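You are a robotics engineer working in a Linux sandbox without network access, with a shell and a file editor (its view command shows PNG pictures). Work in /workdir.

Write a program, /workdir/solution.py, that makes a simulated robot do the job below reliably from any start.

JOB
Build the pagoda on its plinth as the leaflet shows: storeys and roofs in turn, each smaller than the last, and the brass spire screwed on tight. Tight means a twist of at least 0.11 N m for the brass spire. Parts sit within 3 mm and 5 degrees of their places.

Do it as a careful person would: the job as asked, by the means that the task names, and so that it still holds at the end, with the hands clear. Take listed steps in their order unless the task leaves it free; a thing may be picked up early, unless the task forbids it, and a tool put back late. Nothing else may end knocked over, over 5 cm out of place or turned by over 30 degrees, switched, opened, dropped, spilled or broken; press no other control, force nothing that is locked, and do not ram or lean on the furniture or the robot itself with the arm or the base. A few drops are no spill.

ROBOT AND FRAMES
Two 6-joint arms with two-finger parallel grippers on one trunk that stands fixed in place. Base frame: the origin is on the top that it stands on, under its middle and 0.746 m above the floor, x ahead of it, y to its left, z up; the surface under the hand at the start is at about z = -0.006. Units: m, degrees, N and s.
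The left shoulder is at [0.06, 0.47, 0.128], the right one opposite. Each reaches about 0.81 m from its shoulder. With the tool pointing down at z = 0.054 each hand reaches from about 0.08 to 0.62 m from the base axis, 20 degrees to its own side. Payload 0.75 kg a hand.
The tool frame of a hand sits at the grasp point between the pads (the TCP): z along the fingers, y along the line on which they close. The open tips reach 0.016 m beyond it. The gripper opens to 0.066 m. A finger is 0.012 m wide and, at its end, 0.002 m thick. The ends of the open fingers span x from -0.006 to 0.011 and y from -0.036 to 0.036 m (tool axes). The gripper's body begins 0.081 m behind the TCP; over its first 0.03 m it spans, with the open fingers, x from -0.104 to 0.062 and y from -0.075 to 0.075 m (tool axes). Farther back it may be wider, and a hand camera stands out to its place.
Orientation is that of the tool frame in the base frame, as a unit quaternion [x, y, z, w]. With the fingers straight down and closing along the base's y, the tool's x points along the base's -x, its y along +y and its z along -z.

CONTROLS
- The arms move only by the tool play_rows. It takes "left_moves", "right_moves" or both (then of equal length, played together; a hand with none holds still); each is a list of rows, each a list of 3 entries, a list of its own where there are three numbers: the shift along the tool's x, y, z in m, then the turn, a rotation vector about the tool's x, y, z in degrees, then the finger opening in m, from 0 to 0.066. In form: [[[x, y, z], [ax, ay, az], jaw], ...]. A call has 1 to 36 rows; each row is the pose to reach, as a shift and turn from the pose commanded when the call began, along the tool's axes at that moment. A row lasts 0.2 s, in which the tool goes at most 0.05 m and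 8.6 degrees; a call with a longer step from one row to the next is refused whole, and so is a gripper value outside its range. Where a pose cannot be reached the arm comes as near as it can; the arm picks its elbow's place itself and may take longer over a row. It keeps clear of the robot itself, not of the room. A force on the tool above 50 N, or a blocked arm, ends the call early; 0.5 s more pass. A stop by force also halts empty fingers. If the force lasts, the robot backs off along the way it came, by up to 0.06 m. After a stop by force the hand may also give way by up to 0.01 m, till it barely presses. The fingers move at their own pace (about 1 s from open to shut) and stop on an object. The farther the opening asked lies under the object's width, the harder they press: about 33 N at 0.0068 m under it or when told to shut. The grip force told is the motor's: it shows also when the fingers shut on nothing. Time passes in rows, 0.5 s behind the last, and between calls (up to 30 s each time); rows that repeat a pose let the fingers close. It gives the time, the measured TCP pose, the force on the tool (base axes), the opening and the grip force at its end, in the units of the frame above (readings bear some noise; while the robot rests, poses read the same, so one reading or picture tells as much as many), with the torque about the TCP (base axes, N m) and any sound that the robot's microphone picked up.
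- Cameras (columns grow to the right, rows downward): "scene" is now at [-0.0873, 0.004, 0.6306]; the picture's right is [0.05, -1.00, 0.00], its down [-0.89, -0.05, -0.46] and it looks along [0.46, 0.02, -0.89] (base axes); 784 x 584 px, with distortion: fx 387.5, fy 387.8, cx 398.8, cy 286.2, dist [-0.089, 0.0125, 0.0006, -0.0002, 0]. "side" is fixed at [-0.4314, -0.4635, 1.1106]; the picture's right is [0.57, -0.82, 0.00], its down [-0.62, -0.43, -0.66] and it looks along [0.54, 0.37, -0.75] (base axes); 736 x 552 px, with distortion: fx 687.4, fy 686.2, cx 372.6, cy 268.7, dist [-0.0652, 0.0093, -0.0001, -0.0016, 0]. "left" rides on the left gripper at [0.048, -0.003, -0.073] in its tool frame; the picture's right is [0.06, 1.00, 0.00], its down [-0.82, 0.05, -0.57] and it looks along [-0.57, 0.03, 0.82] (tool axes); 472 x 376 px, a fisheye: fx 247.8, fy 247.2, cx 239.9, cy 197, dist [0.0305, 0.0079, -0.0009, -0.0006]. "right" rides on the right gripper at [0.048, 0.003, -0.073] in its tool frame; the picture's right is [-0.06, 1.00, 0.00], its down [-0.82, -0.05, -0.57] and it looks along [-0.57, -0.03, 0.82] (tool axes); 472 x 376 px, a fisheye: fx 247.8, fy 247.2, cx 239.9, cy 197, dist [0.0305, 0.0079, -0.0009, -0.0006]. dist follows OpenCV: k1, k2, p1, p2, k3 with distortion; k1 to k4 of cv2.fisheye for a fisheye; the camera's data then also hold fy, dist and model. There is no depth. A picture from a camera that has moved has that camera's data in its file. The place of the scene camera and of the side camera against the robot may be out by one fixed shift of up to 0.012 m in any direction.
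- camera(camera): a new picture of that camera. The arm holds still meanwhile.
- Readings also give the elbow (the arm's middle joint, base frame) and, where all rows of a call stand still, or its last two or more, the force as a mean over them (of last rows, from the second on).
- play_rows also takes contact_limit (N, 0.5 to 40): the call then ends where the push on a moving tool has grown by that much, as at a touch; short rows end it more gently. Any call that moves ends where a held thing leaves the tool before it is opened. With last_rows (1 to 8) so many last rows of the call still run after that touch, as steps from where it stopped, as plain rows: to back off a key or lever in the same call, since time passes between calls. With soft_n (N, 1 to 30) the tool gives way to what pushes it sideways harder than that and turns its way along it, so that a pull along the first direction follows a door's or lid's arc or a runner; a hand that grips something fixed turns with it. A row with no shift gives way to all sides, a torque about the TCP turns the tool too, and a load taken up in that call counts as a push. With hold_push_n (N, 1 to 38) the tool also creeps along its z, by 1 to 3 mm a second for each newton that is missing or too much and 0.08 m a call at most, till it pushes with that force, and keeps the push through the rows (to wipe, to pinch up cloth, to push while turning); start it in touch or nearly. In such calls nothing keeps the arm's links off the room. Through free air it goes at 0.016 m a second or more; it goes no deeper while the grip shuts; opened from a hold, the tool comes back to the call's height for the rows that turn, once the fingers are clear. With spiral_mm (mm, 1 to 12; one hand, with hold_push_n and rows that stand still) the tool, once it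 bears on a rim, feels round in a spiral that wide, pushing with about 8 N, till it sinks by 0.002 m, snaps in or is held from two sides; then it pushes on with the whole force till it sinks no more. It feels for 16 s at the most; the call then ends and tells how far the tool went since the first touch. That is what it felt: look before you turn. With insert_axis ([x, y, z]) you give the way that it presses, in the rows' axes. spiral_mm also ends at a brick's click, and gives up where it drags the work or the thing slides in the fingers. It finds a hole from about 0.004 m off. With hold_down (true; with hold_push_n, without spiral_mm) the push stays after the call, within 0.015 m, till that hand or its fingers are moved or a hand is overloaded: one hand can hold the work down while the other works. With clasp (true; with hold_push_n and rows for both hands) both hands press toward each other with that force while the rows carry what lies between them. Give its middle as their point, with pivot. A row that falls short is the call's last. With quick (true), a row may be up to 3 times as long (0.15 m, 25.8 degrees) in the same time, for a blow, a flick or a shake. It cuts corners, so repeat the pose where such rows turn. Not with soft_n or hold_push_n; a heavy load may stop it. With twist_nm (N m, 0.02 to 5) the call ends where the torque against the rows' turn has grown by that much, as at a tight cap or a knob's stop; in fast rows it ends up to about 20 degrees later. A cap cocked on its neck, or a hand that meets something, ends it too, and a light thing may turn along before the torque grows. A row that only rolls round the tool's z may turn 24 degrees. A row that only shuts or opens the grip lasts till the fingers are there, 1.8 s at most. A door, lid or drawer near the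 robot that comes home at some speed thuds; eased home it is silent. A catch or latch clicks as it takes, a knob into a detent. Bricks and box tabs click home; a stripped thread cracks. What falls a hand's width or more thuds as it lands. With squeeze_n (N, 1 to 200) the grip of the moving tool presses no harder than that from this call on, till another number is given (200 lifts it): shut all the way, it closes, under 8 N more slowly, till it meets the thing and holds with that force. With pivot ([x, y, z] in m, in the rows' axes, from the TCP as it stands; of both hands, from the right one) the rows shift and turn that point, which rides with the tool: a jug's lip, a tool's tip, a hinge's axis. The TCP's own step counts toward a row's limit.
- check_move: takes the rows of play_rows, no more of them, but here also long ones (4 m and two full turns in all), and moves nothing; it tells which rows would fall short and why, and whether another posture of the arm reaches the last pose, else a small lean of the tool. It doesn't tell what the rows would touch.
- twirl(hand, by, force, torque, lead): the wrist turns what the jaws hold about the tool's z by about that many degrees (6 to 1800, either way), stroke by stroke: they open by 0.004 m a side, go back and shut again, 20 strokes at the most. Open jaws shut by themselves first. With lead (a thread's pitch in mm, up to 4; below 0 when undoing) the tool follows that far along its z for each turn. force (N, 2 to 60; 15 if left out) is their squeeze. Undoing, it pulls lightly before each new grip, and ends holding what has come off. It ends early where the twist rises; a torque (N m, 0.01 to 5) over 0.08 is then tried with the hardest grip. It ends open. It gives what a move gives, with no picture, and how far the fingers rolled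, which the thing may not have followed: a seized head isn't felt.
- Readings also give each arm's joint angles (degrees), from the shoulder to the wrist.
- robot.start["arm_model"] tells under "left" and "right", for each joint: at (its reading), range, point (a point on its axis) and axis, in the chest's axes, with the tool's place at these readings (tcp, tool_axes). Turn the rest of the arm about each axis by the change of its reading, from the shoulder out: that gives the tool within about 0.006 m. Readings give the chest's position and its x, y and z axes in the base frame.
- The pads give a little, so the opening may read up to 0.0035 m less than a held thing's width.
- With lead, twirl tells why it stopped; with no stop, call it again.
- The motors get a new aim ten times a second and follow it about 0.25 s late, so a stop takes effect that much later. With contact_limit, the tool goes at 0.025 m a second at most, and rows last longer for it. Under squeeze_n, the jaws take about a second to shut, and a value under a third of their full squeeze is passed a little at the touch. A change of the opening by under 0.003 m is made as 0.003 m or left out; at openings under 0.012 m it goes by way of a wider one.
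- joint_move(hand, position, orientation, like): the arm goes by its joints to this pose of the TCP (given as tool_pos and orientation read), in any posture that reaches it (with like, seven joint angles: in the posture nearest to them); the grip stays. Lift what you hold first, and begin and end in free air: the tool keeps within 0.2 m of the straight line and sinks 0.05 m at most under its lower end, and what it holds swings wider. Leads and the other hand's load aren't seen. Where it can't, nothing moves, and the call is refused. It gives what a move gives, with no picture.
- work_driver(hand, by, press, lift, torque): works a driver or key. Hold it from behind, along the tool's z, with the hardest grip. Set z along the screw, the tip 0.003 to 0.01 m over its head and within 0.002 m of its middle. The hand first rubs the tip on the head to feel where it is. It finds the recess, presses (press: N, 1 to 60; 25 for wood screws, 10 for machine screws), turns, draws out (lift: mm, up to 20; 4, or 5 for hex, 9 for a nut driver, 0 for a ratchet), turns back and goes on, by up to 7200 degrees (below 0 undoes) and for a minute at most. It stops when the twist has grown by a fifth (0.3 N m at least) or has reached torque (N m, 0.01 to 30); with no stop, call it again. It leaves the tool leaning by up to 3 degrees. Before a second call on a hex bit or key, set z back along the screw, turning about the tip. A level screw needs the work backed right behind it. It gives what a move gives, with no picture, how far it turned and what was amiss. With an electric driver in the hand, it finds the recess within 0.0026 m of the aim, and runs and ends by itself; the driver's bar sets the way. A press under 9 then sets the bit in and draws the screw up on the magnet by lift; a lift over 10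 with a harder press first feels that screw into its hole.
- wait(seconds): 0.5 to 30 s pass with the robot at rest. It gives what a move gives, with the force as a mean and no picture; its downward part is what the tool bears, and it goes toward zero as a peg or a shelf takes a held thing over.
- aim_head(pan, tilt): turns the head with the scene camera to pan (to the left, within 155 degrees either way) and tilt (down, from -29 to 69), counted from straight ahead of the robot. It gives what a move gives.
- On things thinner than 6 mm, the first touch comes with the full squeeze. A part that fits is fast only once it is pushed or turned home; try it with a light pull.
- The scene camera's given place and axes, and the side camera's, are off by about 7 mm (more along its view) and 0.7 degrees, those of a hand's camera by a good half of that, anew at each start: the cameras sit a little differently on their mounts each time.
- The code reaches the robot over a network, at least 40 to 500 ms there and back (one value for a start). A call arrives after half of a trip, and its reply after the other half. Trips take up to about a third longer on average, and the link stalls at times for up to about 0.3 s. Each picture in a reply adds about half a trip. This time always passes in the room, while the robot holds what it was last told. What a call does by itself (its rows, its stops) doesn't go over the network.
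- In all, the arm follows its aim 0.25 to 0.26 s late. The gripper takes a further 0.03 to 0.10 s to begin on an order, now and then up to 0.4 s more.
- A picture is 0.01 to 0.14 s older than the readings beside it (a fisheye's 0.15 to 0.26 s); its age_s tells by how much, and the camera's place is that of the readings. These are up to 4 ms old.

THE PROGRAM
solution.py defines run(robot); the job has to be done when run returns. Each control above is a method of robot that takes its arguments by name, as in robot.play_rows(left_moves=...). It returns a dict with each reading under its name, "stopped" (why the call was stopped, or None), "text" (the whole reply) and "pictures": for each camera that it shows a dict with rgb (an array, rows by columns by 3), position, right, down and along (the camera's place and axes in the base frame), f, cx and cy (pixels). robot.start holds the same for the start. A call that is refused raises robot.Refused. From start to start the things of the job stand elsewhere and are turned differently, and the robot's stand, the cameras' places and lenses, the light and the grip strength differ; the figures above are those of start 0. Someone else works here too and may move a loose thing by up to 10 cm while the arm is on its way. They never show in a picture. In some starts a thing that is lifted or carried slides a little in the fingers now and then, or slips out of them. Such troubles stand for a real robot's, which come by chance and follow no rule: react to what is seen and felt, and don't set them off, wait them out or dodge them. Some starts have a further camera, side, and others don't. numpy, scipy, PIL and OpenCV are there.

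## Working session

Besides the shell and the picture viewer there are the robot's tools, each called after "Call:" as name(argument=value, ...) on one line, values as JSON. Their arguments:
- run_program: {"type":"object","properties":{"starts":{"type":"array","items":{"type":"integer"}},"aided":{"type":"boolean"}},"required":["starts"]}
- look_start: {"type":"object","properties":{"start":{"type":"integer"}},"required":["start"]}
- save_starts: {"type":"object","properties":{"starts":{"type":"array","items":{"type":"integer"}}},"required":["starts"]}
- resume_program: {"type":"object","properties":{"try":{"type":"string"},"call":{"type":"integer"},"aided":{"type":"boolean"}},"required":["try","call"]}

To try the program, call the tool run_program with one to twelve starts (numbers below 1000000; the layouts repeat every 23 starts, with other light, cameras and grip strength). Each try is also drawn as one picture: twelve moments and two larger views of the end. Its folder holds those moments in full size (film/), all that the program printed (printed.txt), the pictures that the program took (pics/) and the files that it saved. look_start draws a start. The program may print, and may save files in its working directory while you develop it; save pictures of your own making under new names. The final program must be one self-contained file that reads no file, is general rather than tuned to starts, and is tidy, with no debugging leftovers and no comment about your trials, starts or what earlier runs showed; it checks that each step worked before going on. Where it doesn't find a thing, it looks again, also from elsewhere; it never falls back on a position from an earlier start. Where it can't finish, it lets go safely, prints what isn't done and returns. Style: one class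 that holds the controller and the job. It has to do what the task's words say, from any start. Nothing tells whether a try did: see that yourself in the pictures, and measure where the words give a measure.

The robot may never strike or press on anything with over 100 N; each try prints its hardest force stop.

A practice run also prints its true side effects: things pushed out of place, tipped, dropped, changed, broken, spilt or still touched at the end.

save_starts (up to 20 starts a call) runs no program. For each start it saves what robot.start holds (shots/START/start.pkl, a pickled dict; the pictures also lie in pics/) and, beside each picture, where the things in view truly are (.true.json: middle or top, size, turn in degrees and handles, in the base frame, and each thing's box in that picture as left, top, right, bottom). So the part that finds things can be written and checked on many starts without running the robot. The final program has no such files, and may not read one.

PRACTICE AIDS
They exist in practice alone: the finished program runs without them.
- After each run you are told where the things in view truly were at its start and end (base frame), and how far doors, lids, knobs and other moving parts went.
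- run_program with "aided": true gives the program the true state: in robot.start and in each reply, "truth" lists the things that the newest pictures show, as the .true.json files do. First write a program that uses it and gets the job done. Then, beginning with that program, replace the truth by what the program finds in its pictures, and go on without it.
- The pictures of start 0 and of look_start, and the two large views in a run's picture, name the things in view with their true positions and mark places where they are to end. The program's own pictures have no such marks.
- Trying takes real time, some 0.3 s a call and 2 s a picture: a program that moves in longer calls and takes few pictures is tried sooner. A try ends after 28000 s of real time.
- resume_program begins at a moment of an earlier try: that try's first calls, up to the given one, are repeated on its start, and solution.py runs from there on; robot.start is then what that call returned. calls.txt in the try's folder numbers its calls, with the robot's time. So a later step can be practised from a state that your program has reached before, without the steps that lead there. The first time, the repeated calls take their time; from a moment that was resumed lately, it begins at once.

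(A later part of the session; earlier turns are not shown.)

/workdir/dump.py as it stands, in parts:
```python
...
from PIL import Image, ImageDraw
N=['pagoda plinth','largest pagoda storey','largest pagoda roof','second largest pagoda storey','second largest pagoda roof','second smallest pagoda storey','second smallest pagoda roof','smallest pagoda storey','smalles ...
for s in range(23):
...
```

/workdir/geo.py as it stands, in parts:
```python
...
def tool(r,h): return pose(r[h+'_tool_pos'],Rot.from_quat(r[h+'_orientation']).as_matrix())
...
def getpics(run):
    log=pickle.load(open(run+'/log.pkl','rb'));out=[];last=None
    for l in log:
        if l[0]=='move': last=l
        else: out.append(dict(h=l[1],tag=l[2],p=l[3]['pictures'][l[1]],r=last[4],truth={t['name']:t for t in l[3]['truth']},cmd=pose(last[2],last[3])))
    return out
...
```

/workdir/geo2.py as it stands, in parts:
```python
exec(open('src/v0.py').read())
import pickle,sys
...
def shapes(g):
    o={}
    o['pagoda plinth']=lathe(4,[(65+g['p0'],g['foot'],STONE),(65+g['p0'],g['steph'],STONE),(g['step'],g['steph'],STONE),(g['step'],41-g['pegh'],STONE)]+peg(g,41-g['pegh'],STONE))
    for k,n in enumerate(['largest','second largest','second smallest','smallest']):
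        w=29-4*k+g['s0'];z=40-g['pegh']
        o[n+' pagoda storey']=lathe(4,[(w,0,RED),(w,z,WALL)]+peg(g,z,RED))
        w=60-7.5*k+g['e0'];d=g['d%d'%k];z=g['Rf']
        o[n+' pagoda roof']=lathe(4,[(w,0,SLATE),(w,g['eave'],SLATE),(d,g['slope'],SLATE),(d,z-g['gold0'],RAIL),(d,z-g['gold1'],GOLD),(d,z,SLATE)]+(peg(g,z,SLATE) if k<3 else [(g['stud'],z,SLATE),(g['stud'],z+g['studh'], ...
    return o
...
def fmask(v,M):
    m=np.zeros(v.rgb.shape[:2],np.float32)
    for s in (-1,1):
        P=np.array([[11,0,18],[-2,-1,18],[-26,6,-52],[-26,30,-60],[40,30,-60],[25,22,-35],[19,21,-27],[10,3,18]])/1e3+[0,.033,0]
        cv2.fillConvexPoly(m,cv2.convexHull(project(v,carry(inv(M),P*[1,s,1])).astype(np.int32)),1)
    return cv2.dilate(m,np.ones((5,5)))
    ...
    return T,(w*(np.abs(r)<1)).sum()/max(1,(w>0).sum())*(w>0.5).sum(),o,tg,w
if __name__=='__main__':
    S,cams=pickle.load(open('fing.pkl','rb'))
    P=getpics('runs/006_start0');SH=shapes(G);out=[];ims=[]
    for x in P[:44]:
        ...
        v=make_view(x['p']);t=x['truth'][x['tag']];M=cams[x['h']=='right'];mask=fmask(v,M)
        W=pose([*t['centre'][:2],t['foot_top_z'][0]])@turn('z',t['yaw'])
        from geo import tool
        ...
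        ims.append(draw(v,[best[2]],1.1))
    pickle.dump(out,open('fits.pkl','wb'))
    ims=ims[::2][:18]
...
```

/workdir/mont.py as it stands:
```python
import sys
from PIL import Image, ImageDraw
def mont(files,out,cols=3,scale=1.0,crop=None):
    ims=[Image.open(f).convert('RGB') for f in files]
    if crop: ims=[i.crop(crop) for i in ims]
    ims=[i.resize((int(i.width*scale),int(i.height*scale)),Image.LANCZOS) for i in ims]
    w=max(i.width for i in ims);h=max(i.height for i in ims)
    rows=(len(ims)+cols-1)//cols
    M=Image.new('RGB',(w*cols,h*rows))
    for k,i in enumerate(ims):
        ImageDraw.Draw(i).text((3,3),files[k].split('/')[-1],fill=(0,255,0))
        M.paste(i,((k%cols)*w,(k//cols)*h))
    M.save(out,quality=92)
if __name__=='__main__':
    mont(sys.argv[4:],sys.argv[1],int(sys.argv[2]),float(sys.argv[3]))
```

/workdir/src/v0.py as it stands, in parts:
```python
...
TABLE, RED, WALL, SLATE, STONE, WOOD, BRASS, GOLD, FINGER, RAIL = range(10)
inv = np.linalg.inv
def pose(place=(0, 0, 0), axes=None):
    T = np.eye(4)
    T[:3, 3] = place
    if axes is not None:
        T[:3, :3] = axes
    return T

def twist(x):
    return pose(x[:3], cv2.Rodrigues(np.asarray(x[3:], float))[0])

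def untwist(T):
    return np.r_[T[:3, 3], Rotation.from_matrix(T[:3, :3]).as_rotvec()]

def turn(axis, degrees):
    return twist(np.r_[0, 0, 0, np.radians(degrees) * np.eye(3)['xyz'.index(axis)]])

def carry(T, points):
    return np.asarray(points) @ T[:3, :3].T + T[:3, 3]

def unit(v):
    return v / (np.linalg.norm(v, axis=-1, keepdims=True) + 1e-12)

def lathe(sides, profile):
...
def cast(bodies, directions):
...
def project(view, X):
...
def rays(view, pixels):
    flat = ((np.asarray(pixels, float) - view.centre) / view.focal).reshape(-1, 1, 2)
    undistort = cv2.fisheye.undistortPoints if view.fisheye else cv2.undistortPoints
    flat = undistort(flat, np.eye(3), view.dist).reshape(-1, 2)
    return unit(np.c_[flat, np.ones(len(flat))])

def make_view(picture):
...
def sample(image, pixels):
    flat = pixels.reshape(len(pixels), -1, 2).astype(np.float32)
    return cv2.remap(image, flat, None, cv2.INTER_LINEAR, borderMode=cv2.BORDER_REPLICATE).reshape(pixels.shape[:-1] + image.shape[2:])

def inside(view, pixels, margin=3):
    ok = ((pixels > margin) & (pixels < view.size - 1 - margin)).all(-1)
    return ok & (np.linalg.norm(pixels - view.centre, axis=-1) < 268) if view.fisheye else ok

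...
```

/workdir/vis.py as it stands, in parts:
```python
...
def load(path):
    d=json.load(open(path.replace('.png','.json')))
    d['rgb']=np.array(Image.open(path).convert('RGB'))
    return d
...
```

View /workdir/pics/a.jpg

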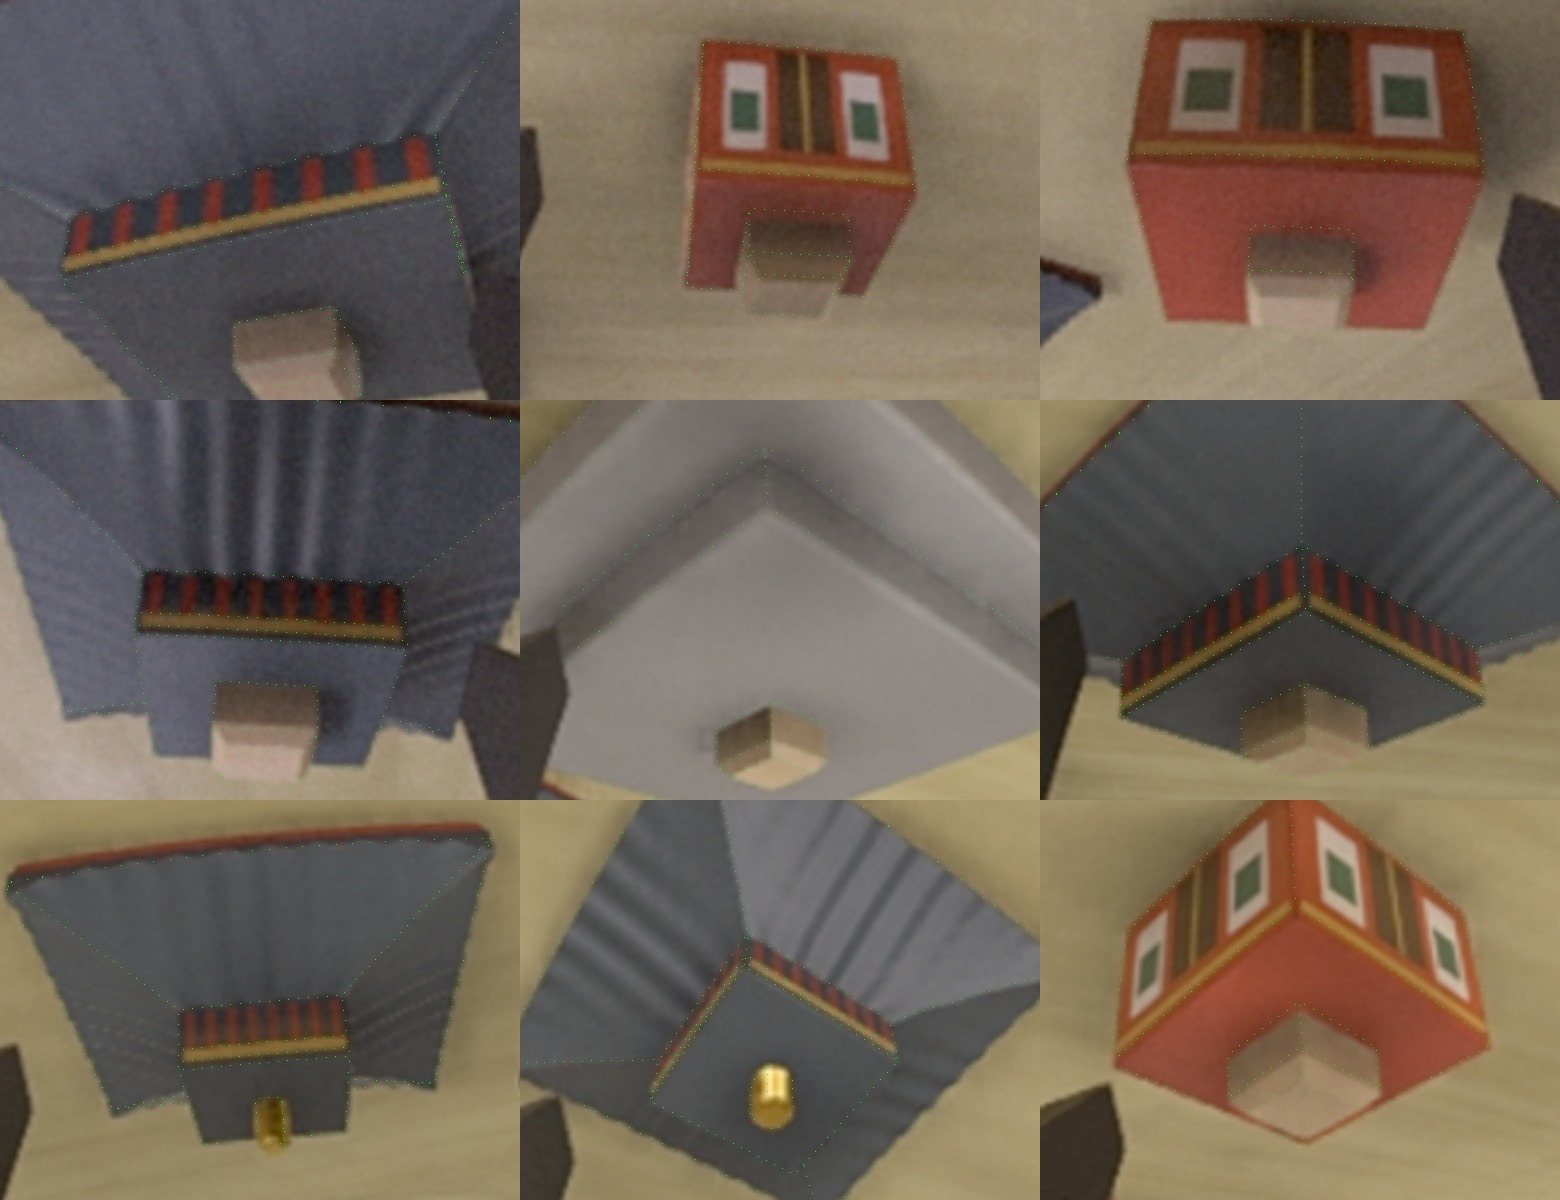

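```bash
cd /workdir; cat > src/v1.py <<'E'

TONES = {TABLE: (150, 118, 78), RED: (160, 45, 32), WALL: (100, 38, 25), SLATE: (48, 50, 55), STONE: (115, 110, 110),
         WOOD: (180, 145, 110), BRASS: (120, 82, 14), GOLD: (125, 88, 35), FINGER: (30, 30, 30), RAIL: (52, 26, 24)}

def tint(rgb):
    logs = np.log(np.asarray(rgb, np.float32) + 8)
    return np.stack([0.6 * logs.mean(-1), 1.5 * (logs[..., 0] - logs[..., 1]), 1.2 * (logs[..., 1] - logs[..., 2])], -1)

TINTS = tint([TONES[k] for k in sorted(TONES)])

def outline(view, group, T, others=(), spacing=3):
    """Sample points on the edges of a group of parts that a camera sees, with the change of colour to expect."""
    bodies = [(shape, T @ place) for shape, place in group]
    found = []
    for k, (shape, place) in enumerate(group):
        a, b, n1, n2 = shape.edges.transpose(1, 0, 2)
        sight = inv(bodies[k][1])[:3, 3] - a
        front1, front2 = (n1 * sight).sum(1) > 0, (n2 * sight).sum(1) > 0
        a, b = carry(place, a), carry(place, b)
        length = np.linalg.norm(project(view, carry(T, a)) - project(view, carry(T, b)), axis=1)
        count = np.clip(np.round(length / spacing), 1, 24).astype(int) * ((front1 != front2) if shape.round else (front1 | front2))
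        edge = np.repeat(np.arange(len(a)), count)
        share = (np.arange(len(edge)) - np.repeat(np.cumsum(count) - count, count) + 0.5) / count[edge]
        found.append(np.c_[a[edge] + share[:, None] * (b - a)[edge], unit(b - a)[edge], count[edge], edge, share])
    found = np.vstack(found)
    X = carry(T, found[:, :3])
    pixels = project(view, X)
    keep = inside(view, pixels) & (X[:, 2] > 0.01)
    keep[keep] &= ~view.hidden[tuple(np.round(pixels[keep]).astype(int).T[::-1])]
    if keep.any():
        keep[keep] &= cast(bodies + list(others), unit(X[keep]))[0] > np.linalg.norm(X[keep], axis=1) - 0.0006
    if keep.sum() < 8:
        return None
    found, pixels = found[keep], pixels[keep]
    across = unit(project(view, carry(T, found[:, :3] + 1e-4 * found[:, 3:6])) - pixels)[:, ::-1] * (1, -1)
    _, stuff, owner, face = cast(bodies + list(others), rays(view, np.vstack([pixels + 0.9 * across, pixels - 0.9 * across])))
    stuff, owner, face = stuff.reshape(2, -1), owner.reshape(2, -1), face.reshape(2, -1)
    change = TINTS[stuff[0]] - TINTS[stuff[1]]
    contrast = np.linalg.norm(change, axis=1)
    crease = (stuff == STONE).all(0) & (face[0] != face[1])
    keep = ((contrast > 0.25) & ~np.isin(stuff, (RED, WALL)).all(0) & ~np.isin(stuff, (WOOD, TABLE)).all(0)) | crease
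    if keep.sum() < 8:
        return None
    weight = np.where(crease, 0.15, 1) / (0.3 + 0.05 * found[:, 6])
    return SimpleNamespace(points=found[keep, :3], pixels=pixels[keep], across=across[keep], change=unit(change)[keep],
                           crease=crease[keep], weight=weight[keep], stuff=stuff[:, keep], edge=found[keep, 7].astype(int), share=found[keep, 8])

def edge_candidates(view, rim, reach):
    """The four likeliest edges along each sample's normal: offsets in pixels and strengths from 0 to 1."""
    s = np.arange(-reach - 1.5, reach + 1.6, 0.5)
    line = rim.pixels[:, None] + s[:, None] * rim.across[:, None]
    along = 1.3 * rim.across[:, None, ::-1] * (1, -1)
    rgb = (sample(view.smooth, line - along) + sample(view.smooth, line) + sample(view.smooth, line + along)) / 3
    step = tint(rgb[:, 4:]) - tint(rgb[:, :-4])
    match = np.where(rim.crease[:, None], 2.5 * np.abs(step[..., 0]), (step * rim.change[:, None]).sum(2))[:, 1:-1]
    slope = np.linalg.norm(rgb[:, 3:-1] - rgb[:, 1:-3], axis=2)
    before, here, after = slope[:, :-2], slope[:, 1:-1], slope[:, 2:]
    match = np.maximum(match, 0) ** 2
    strength = np.where((here > before) & (here >= after), match / (match + 0.012), 0)
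    offset = s[3:-3] + np.clip(0.25 * (before - after) / np.minimum(before - 2 * here + after, -1e-6), -0.25, 0.25)
    best = np.argsort(-strength, axis=1)[:, :4]
    return np.take_along_axis(offset, best, 1), np.take_along_axis(strength, best, 1)

def fit(view, group, guess, doubt, others=(), start=None, reaches=(6, 3, 2)):
    """Pose of a group in the camera's frame by its edges; doubt is the covariance of the guess in the group's axes."""
    T = guess if start is None else start
    firmness = inv(doubt)
    for reach in reaches:
        rim = outline(view, group, T, others)
        if rim is None:
            return SimpleNamespace(pose=guess, doubt=doubt, score=0.0, support=0.0, rim=None)
        offset, strength = edge_candidates(view, rim, reach)
        X = carry(T, rim.points)
        slope = np.stack([((project(view, X + 1e-5 * axis) - rim.pixels) * rim.across).sum(1) for axis in T[:3, :3].T], 1) / 1e-5
        J = np.c_[slope, np.cross(rim.points, slope)]
        x, strayed = np.zeros(6), untwist(inv(guess) @ T)
        for blur in np.geomspace(reach / 2, max(0.6, reach / 5), 6):
            miss = offset - (J @ x)[:, None]
            odds = strength * np.exp(-0.5 * (miss / blur) ** 2)
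            belief = odds / (odds.sum(1, keepdims=True) + 0.1) * rim.weight[:, None] / max(1, blur ** 2)
            H = J.T @ (J * belief.sum(1)[:, None]) + firmness
            x += np.linalg.solve(H, J.T @ (belief * miss).sum(1) - firmness @ (strayed + x))
        T = T @ twist(x)
    agreed = (strength * np.exp(-0.5 * ((offset - (J @ x)[:, None]) / 0.8) ** 2)).max(1) * rim.weight
    return SimpleNamespace(pose=T, doubt=inv(H), score=agreed.sum() / rim.weight.sum(), support=agreed.sum(), rim=rim)
E
cat > geo4.py <<'E'
exec(open('src/v0.py').read());exec(open('src/v1.py').read())
import pickle,sys
from PIL import Image
from geo import getpics,tool
from geo2 import fmask
np.set_printoptions(suppress=True,linewidth=200,precision=2)
def draw(v,os,scale=2,h=260):
    im=cv2.resize((255*(v.rgb[:h]/255.)**.7).astype(np.uint8),None,fx=scale,fy=scale,interpolation=cv2.INTER_CUBIC)
    for o in os:
        for u,w in o: cv2.circle(im,(int(round((u+.5)*scale-.5)),int(round((w+.5)*scale-.5))),int(scale>2.5),(0,255,0),-1)
    return im
G=dict(peg=8,pegh=11,cham=2,chamh=2.8,eave=3.7,fas=2,slope=15,d0=27.7,d1=23.75,d2=19.85,d3=13.7,gold0=3.9,gold1=1.6,stud=2.4,studh=9.5,step=47.6,steph=17.8,foot=3,
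       Rf=27,e0=0,p0=0,s0=0,sg0=4,sg1=1.5,Ph=30,Sh=29,br=11.5,bh=13,m1=10,mh1=17,m2=6,mh2=20.5,r0=6.8,r4=4.2,z0=23,z4=42.5,jr=3.5,jz=50.5,tip=55)
def peg(g,z,s): return [(g['peg'],z,s),(g['peg'],z+g['pegh']-g['chamh'],WOOD),(g['peg']-g['cham'],z+g['pegh'],WOOD),(0,z+g['pegh'],WOOD)]
def shapes(g):
    o={}
    o['pagoda plinth']=lathe(4,[(65+g['p0'],g['foot'],STONE),(65+g['p0'],g['steph'],STONE),(g['step'],g['steph'],STONE),(g['step'],g['Ph'],STONE)]+peg(g,g['Ph'],STONE))
    for k,n in enumerate(['largest','second largest','second smallest','smallest']):
        w=29-4*k+g['s0'];z=g['Sh']
        o[n+' pagoda storey']=lathe(4,[(w,0,RED),(w,z-g['sg0'],WALL),(w,z-g['sg1'],GOLD),(w,z,WALL)]+peg(g,z,RED))
        w=60-7.5*k+g['e0'];d=g['d%d'%k];z=g['Rf']
        o[n+' pagoda roof']=lathe(4,[(w,0,SLATE),(w,g['fas'],RAIL),(w,g['eave'],SLATE),(d,g['slope'],SLATE),(d,z-g['gold0'],RAIL),(d,z-g['gold1'],GOLD),(d,z,SLATE)]+(peg(g,z,SLATE) if k<3 else [(g['stud'],z,SLATE),(g['stud'],z+g['studh'],BRASS),(0,z+g['studh'],BRASS)]))
    pr=[(g['br'],0),(g['br'],g['bh']),(g['m1'],g['mh1']),(g['m2'],g['mh2']),(2.5,g['mh2'])]
    for k in range(5):
        r=g['r0']+(g['r4']-g['r0'])*k/4;z=g['z0']+(g['z4']-g['z0'])*k/4;pr+=[(2.5,z-1),(r,z-1),(r,z+1),(2.5,z+1)]
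    pr+=[(2,47),(g['jr'],g['jz']),(0.3,g['tip']),(0,g['tip'])]
    o['brass spire']=lathe(20,[(*p,BRASS) for p in pr])
    return o
def truepose(t):
    if 'spire' in t['name']: return pose(t['centre'])@turn('z',t['yaw'])@turn('y',t['tilt'])@pose((0,0,-.0275))
    return pose([*t['centre'][:2],t['foot_top_z'][0]])@turn('z',t['yaw'])
if __name__=='__main__':
    out=pickle.load(open('fits.pkl','rb'));S,cams=pickle.load(open('fing.pkl','rb'));_,Ts=pickle.load(open('geo.pkl','rb'))
    P=getpics('runs/006_start0')
    D=np.diag([.005]*3+[.05]*3)**2;I4=np.eye(4);SH=shapes(G)
    for x in P[34:39]:
        v=make_view(x['p']);M=cams[1];mask=fmask(v,M);v.hidden=mask>0;W=truepose(x['truth'][x['tag']]);T0=inv(tool(x['r'],'right')@M)@W
        c=[fit(v,[(SH[x['tag']],I4)],turn('x',a)@turn('y',b)@T0,D,reaches=(10,6,3,2)) for a in (-4,-2,0,2,4) for b in (-3,0,3)]
        out.append((x,v,mask,0,W));Ts.append(max(c,key=lambda f:f.score).pose)
    keys=list(G);g=dict(G)
    for rnd in range(10):
        SH=shapes(g);dS=[shapes({**g,k:g[k]+.01}) for k in keys]
        H=np.eye(len(keys))/1.0;b=np.zeros(len(keys));al=[];F=[]
        for i,(x,v,mask,_,W) in enumerate(out):
            n=x['tag'];v.hidden=mask>0;gr=[(SH[n],I4)]
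            if rnd==0 and 'roof' in n: Ts[i]=Ts[i]@pose((0,0,-.0037))
            c=[fit(v,gr,Ts[i],D,reaches=(2,2))]
            if rnd in(0,3,6): c+=[fit(v,gr,Ts[i]@twist(np.random.randn(6)*[.002,.002,.002,.03,.03,.02]),D) for _ in range(4)]
            ft=max(c,key=lambda c:c.score);T=Ts[i]=ft.pose;F.append(ft)
            o=outline(v,gr,T);off,stg=edge_candidates(v,o,2);od=stg*np.exp(-.5*(off/.9)**2);k=od.argmax(1);ar=np.arange(len(k));tg=o.pixels+off[ar,k][:,None]*o.across;ww=od[ar,k]*o.weight
            def f(T,sh):
                e=sh.edges[o.edge];return ((project(v,carry(T,e[:,0]+o.share[:,None]*(e[:,1]-e[:,0])))-tg)*o.across).sum(1)
            r=f(T,SH[n]);J=np.array([(f(T@twist(e*1e-6),SH[n])-r)/1e-6 for e in np.eye(6)]).T
            K=np.array([(f(T,d[n])-r)/.01 for d in dS]).T
            A=np.linalg.solve(J.T@(J*ww[:,None])+np.eye(6)*1,J.T@(K*ww[:,None]));K=K-J@A
            H+=K.T@(K*ww[:,None]);b+=K.T@(ww*r);al.append(ft.score)
        for k in ('e0','p0','s0','br'): j=keys.index(k);H[j,j]+=1e3;b[j]+=1e3*(g[k]-G[k])
        for k,x in zip(keys,-np.linalg.solve(H,b)*1.3): g[k]+=x
        if rnd%9==0: print(np.mean(al).round(3),{k:round(float(g[k]),2) for k in keys})
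    print(np.round(al,2));ims=[]
    for i in (2,7,11,16,21,31,39,40,42):
        v=out[i][1];o=project(v,carry(F[i].pose,F[i].rim.points));sc=3.2 if i<39 else 4.5;im=draw(v,[o],sc);c=(o.mean(0)*sc).astype(int);im=np.pad(im,((300,300),(300,300),(0,0)))
        ims.append(im[c[1]+130:c[1]+470,c[0]+40:c[0]+560])
    Image.fromarray(np.vstack([np.hstack(ims[i:i+3]) for i in range(0,9,3)])).save('pics/a.jpg',quality=92)
    pickle.dump((g,Ts),open('geo4.pkl','wb'))
E
export OPENBLAS_NUM_THREADS=1; time python3 geo4.py
```

```text
0.68 {'peg': 8.06, 'pegh': 9.78, 'cham': 1.52, 'chamh': 2.05, 'eave': 3.85, 'fas': 2.86, 'slope': 14.66, 'd0': 27.78, 'd1': 23.85, 'd2': 19.93, 'd3': 13.72, 'gold0': 4.16, 'gold1': 1.8, 'stud': 2.34, 'studh': 8.72, 'step': 47.54, 'steph': 17.65, 'foot': 3.09, 'Rf': 26.9, 'e0': 0.01, 'p0': 0.0, 's0': -0.04, 'sg0': 4.57, 'sg1': 2.54, 'Ph': 30.06, 'Sh': 29.94, 'br': 11.48, 'bh': 12.78, 'm1': 9.86, 'mh1': 16.78, 'm2': 6.14, 'mh2': 20.41, 'r0': 6.71, 'r4': 4.34, 'z0': 22.82, 'z4': 42.89, 'jr': 3.62, 'jz': 50.79, 'tip': 55.62}
0.708 {'peg': 8.07, 'pegh': 9.06, 'cham': 0.78, 'chamh': 1.62, 'eave': 3.33, 'fas': 3.14, 'slope': 14.38, 'd0': 27.72, 'd1': 23.81, 'd2': 19.88, 'd3': 13.68, 'gold0': 4.09, 'gold1': 1.74, 'stud': 2.37, 'studh': 8.68, 'step': 47.3, 'steph': 17.65, 'foot': 2.85, 'Rf': 26.61, 'e0': 0.02, 'p0': 0.0, 's0': -0.05, 'sg0': 4.61, 'sg1': 2.52, 'Ph': 30.29, 'Sh': 29.82, 'br': 11.51, 'bh': 12.5, 'm1': 9.43, 'mh1': 15.69, 'm2': 6.09, 'mh2': 18.57, 'r0': 6.78, 'r4': 4.58, 'z0': 21.73, 'z4': 42.68, 'jr': 3.99, 'jz': 50.78, 'tip': 56.43}
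[0.65 0.71 0.61 0.73 0.81 0.71 0.75 0.78 0.84 0.81 0.89 0.88 0.85 0.67 0.69 0.7  0.7  0.75 0.7  0.6  0.63 0.57 0.54 0.62 0.67 0.81 0.74 0.73 0.79 0.69 0.66 0.66 0.67 0.64 0.62 0.86 0.88 0.89 0.85
 0.58 0.51 0.5  0.71 0.53]
real	0m18.718s
user	0m16.794s
sys	0m1.690s
```

View /workdir/pics/a.jpg

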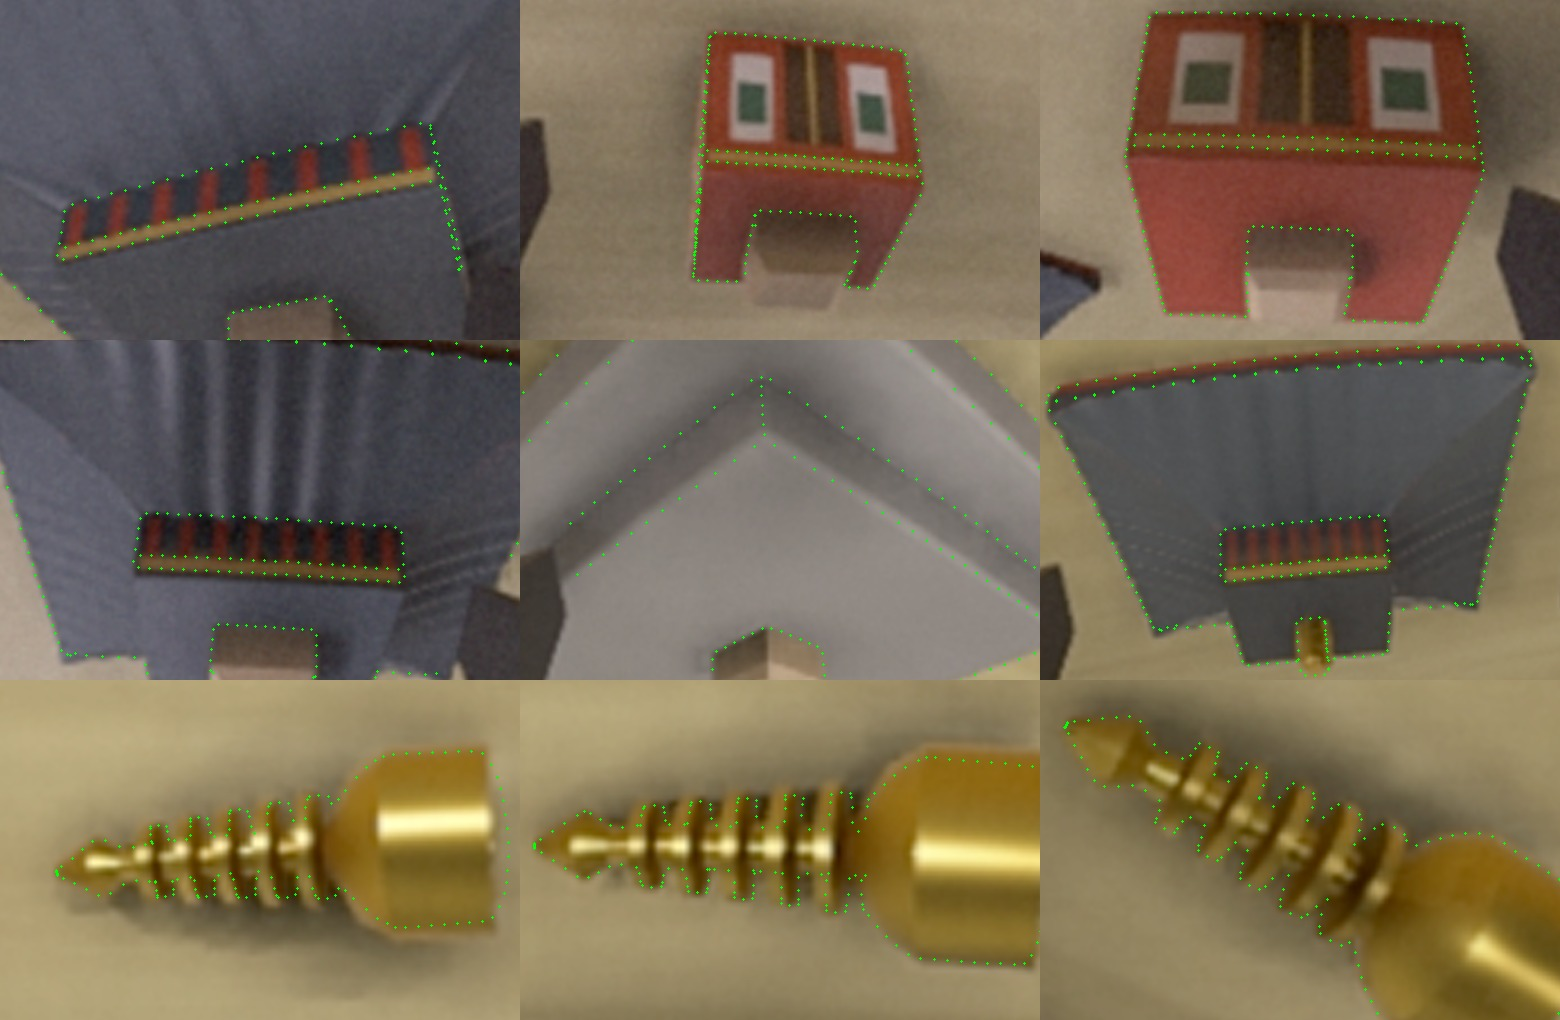

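```bash
cd /workdir; cat > col.py <<'E'
from geo4 import *
import json,glob
G.update(pegh=10,cham=1.8,chamh=2,eave=4.4,fas=3,slope=15.6,Rf=28,studh=9,step=47.5,steph=18.4,foot=3.4,Ph=31,Sh=30,sg0=4.6,sg1=2.5,gold0=4.1,gold1=1.7,bh=13,m1=9.5,mh1=16.5,m2=5.5,mh2=19.5,z0=22,z4=42.3,r0=6.6,r4=4.3,jr=3.7,jz=49.7)
SH=shapes(G);I4=np.eye(4)
def truth(s):
    th={}
    for f in glob.glob(f'shots/{s}/pics/*.true.json'):
        for t in json.load(open(f))['things']: th[t['name']]=t
    return th
if __name__=='__main__':
  for s in range(23):
    d=pickle.load(open(f'shots/{s}/start.pkl','rb'));th=truth(s)
    v=make_view(d['pictures']['scene']);v.hidden=np.zeros(v.rgb.shape[:2],bool);px={k:[] for k in range(10)};err=[]
    for n,sh in SH.items():
        W=truepose(th[n]);T0=inv(v.pose)@W
        D=np.diag([.01,.01,.002,.01,.01,.03])**2 if 'spire' not in n else np.diag([.01]*3+[.02]*3)**2
        f=max([fit(v,[(sh,I4)],T0,D,start=pose((a,b,0))@T0,reaches=(6,3,2)) for a in(-.008,0,.008) for b in (-.008,0,.008)],key=lambda f:f.score)
        if f.score<.35: continue
        err.append((v.pose@f.pose)[:3,3]-W[:3,3])
        c=project(v,f.pose[:3,3]).astype(int);uv=np.stack(np.meshgrid(np.arange(-55,55),np.arange(-55,55)),-1).reshape(-1,2)+c
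        st=cast([(sh,f.pose)],rays(v,uv))[1].reshape(110,110);C=sample(v.smooth,uv.reshape(110,110,2).astype(float))
        for k in px: px[k].append(C[cv2.erode((st==k).astype(np.uint8),np.ones((3,3)))>0])
    o=''
    for k,nm in ((TABLE,'T'),(RED,'R'),(SLATE,'S'),(STONE,'P'),(WOOD,'W'),(BRASS,'B')):
        a=np.vstack(px[k]);
        if len(a):o+=' %s %4.2f %5.2f %5.2f |'%(nm,*np.median(tint(a),0))
    print('%2d'%s,len(err),o,np.median(err,0)*1e3)
E
export OPENBLAS_NUM_THREADS=1; time python3 col.py
```

```text
 0 10  T 2.78  0.23  0.46 | R 2.51  1.57  0.22 | S 2.38 -0.03 -0.05 | P 2.80  0.07  0.02 | W 2.90  0.33  0.30 | B 2.43  0.43  1.09 | [ -7.08 -16.85   0.65]
 1 10  T 2.78  0.42  0.56 | R 2.50  1.53  0.08 | S 2.41 -0.11 -0.06 | P 2.84  0.02  0.03 | W 2.91  0.27  0.31 | B 2.49  0.41  1.17 | [-8.02 -5.64 -2.1 ]
 2 10  T 2.74  0.48  0.23 | R 2.44  1.65 -0.03 | S 2.33 -0.06 -0.08 | P 2.76  0.04  0.01 | W 2.87  0.30  0.27 | B 2.26  0.59  1.32 | [-14.82  -8.8   -2.08]
 3 10  T 2.84  0.46  0.17 | R 2.48  1.41  0.19 | S 2.31  0.03  0.02 | P 2.73  0.15  0.10 | W 2.85  0.35  0.32 | B 2.34  0.60  0.91 | [ 0.07  1.54 -4.92]
 4 10  T 2.77  0.64  0.33 | R 2.47  1.64 -0.05 | S 2.33  0.02 -0.03 | P 2.74  0.13  0.05 | W 2.86  0.39  0.27 | B 2.39  0.62  1.18 | [10.78 -1.25 -0.33]
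 5 10  T 2.86  0.56  0.14 | R 2.50  1.40  0.25 | S 2.39 -0.01 -0.09 | P 2.77  0.12 -0.02 | W 2.91  0.31  0.26 | B 2.39  0.61  1.03 | [14.09 -7.91  0.39]
 6 10  T 2.79  0.47  0.27 | R 2.51  1.29  0.46 | S 2.42 -0.03 -0.01 | P 2.80  0.07  0.08 | W 2.91  0.28  0.33 | B 2.46  0.42  1.34 | [-3.24  1.72 -1.21]
 7 10  T 2.85  0.15  0.51 | R 2.53  1.22  0.53 | S 2.42 -0.14  0.01 | P 2.83 -0.04  0.09 | W 2.97  0.18  0.38 | B 2.44  0.43  1.31 | [-4.36  6.13 -1.32]
 8 7  T 2.86  0.30  0.22 | R 2.55  1.20  0.15 | S 2.39 -0.14 -0.07 | P 2.80 -0.03 -0.01 | W 2.90  0.17  0.22 | B 2.43  0.44  0.93 | [ 0.55 13.22  3.43]
 9 10  T 2.85  0.23  0.80 | R 2.54  1.57  0.15 | S 2.41 -0.11  0.05 | P 2.85  0.00  0.11 | W 2.95  0.25  0.38 | B 2.42  0.52  1.52 | [-5.38  5.2  -1.77]
10 10  T 2.72  0.19  0.86 | R 2.53  1.43  0.48 | S 2.42 -0.11 -0.09 | P 2.90 -0.02  0.01 | W 2.96  0.19  0.36 | B 2.36  0.34  1.51 | [-3.73 12.05  0.4 ]
11 10  T 2.91  0.38  0.29 | R 2.62  1.36  0.07 | S 2.47 -0.10 -0.07 | P 2.90  0.01 -0.02 | W 3.00  0.22  0.24 | B 2.58  0.40  0.95 | [ 9.83 -2.04 -0.12]
12 10  T 2.75  0.26  0.37 | R 2.46  1.51  0.40 | S 2.33 -0.11 -0.12 | P 2.73  0.02 -0.05 | W 2.87  0.27  0.28 | B 2.31  0.53  1.27 | [ 6.19 -4.8  -4.59]
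13 10  T 2.96  0.22  0.25 | R 2.61  1.25  0.30 | S 2.51 -0.14 -0.02 | P 2.94 -0.03  0.05 | W 3.01  0.17  0.32 | B 2.48  0.47  1.04 | [ 0.44  7.05 -3.12]
14 10  T 2.80  0.52  0.52 | R 2.61  1.58  0.17 | S 2.42  0.03 -0.02 | P 2.86  0.12  0.06 | W 2.98  0.35  0.32 | B 2.51  0.61  1.20 | [ 8.67 -1.89  1.24]
15 9  T 2.79  0.55  0.23 | R 2.50  1.44  0.48 | S 2.46  0.00 -0.13 | P 2.82  0.13 -0.04 | W 2.96  0.31  0.28 | B 2.59  0.56  1.05 | [  6.37 -12.21  -5.83]
16 10  T 2.94  0.21  0.44 | R 2.53  1.44  0.37 | S 2.49 -0.08  0.02 | P 2.83  0.02  0.10 | W 2.95  0.24  0.39 | B 2.33  0.47  1.30 | [11.19 10.98 -1.17]
17 10  T 2.86  0.34  0.56 | R 2.64  1.44  0.25 | S 2.47 -0.09 -0.02 | P 2.85  0.03  0.08 | W 3.02  0.25  0.34 | B 2.56  0.51  1.23 | [13.24  7.86 -1.74]
18 10  T 2.77  0.20  0.35 | R 2.48  1.36  0.18 | S 2.35 -0.15 -0.03 | P 2.75 -0.06  0.04 | W 2.86  0.19  0.30 | B 2.32  0.39  0.91 | [16.92 -0.11  0.42]
19 10  T 2.70  0.42  0.52 | R 2.47  1.49  0.45 | S 2.38  0.04 -0.01 | P 2.76  0.17  0.08 | W 2.88  0.39  0.38 | B 2.42  0.56  1.21 | [ 4.93 -2.82  2.03]
20 10  T 2.76  0.30  0.80 | R 2.39  1.33  0.57 | S 2.35 -0.10 -0.02 | P 2.76  0.02  0.07 | W 2.85  0.24  0.38 | B 2.41  0.44  1.60 | [ 0.15 -1.21  0.28]
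21 9  T 2.84  0.11  0.55 | R 2.57  1.36  0.46 | S 2.45 -0.11 -0.07 | P 2.84 -0.01  0.01 | W 2.99  0.19  0.29 | B 2.78  0.18  0.54 | [16.53 14.95  1.56]
22 8  T 2.80  0.29  0.70 | R 2.52  1.15  0.47 | S 2.44 -0.10  0.04 | P 2.79  0.01  0.13 | W 2.94  0.19  0.36 | [-15.86  16.65  -1.19]
real	0m20.991s
user	0m19.770s
sys	0m1.158s
```

```bash
cd /workdir; python3 mont.py pics/a.jpg 3 0.66 $(for s in 7 8 11 13 14 15 16 17 19 20 21 22; do echo shots/$s/pics/000_scene.png; done)
```

```text
(no output)
```

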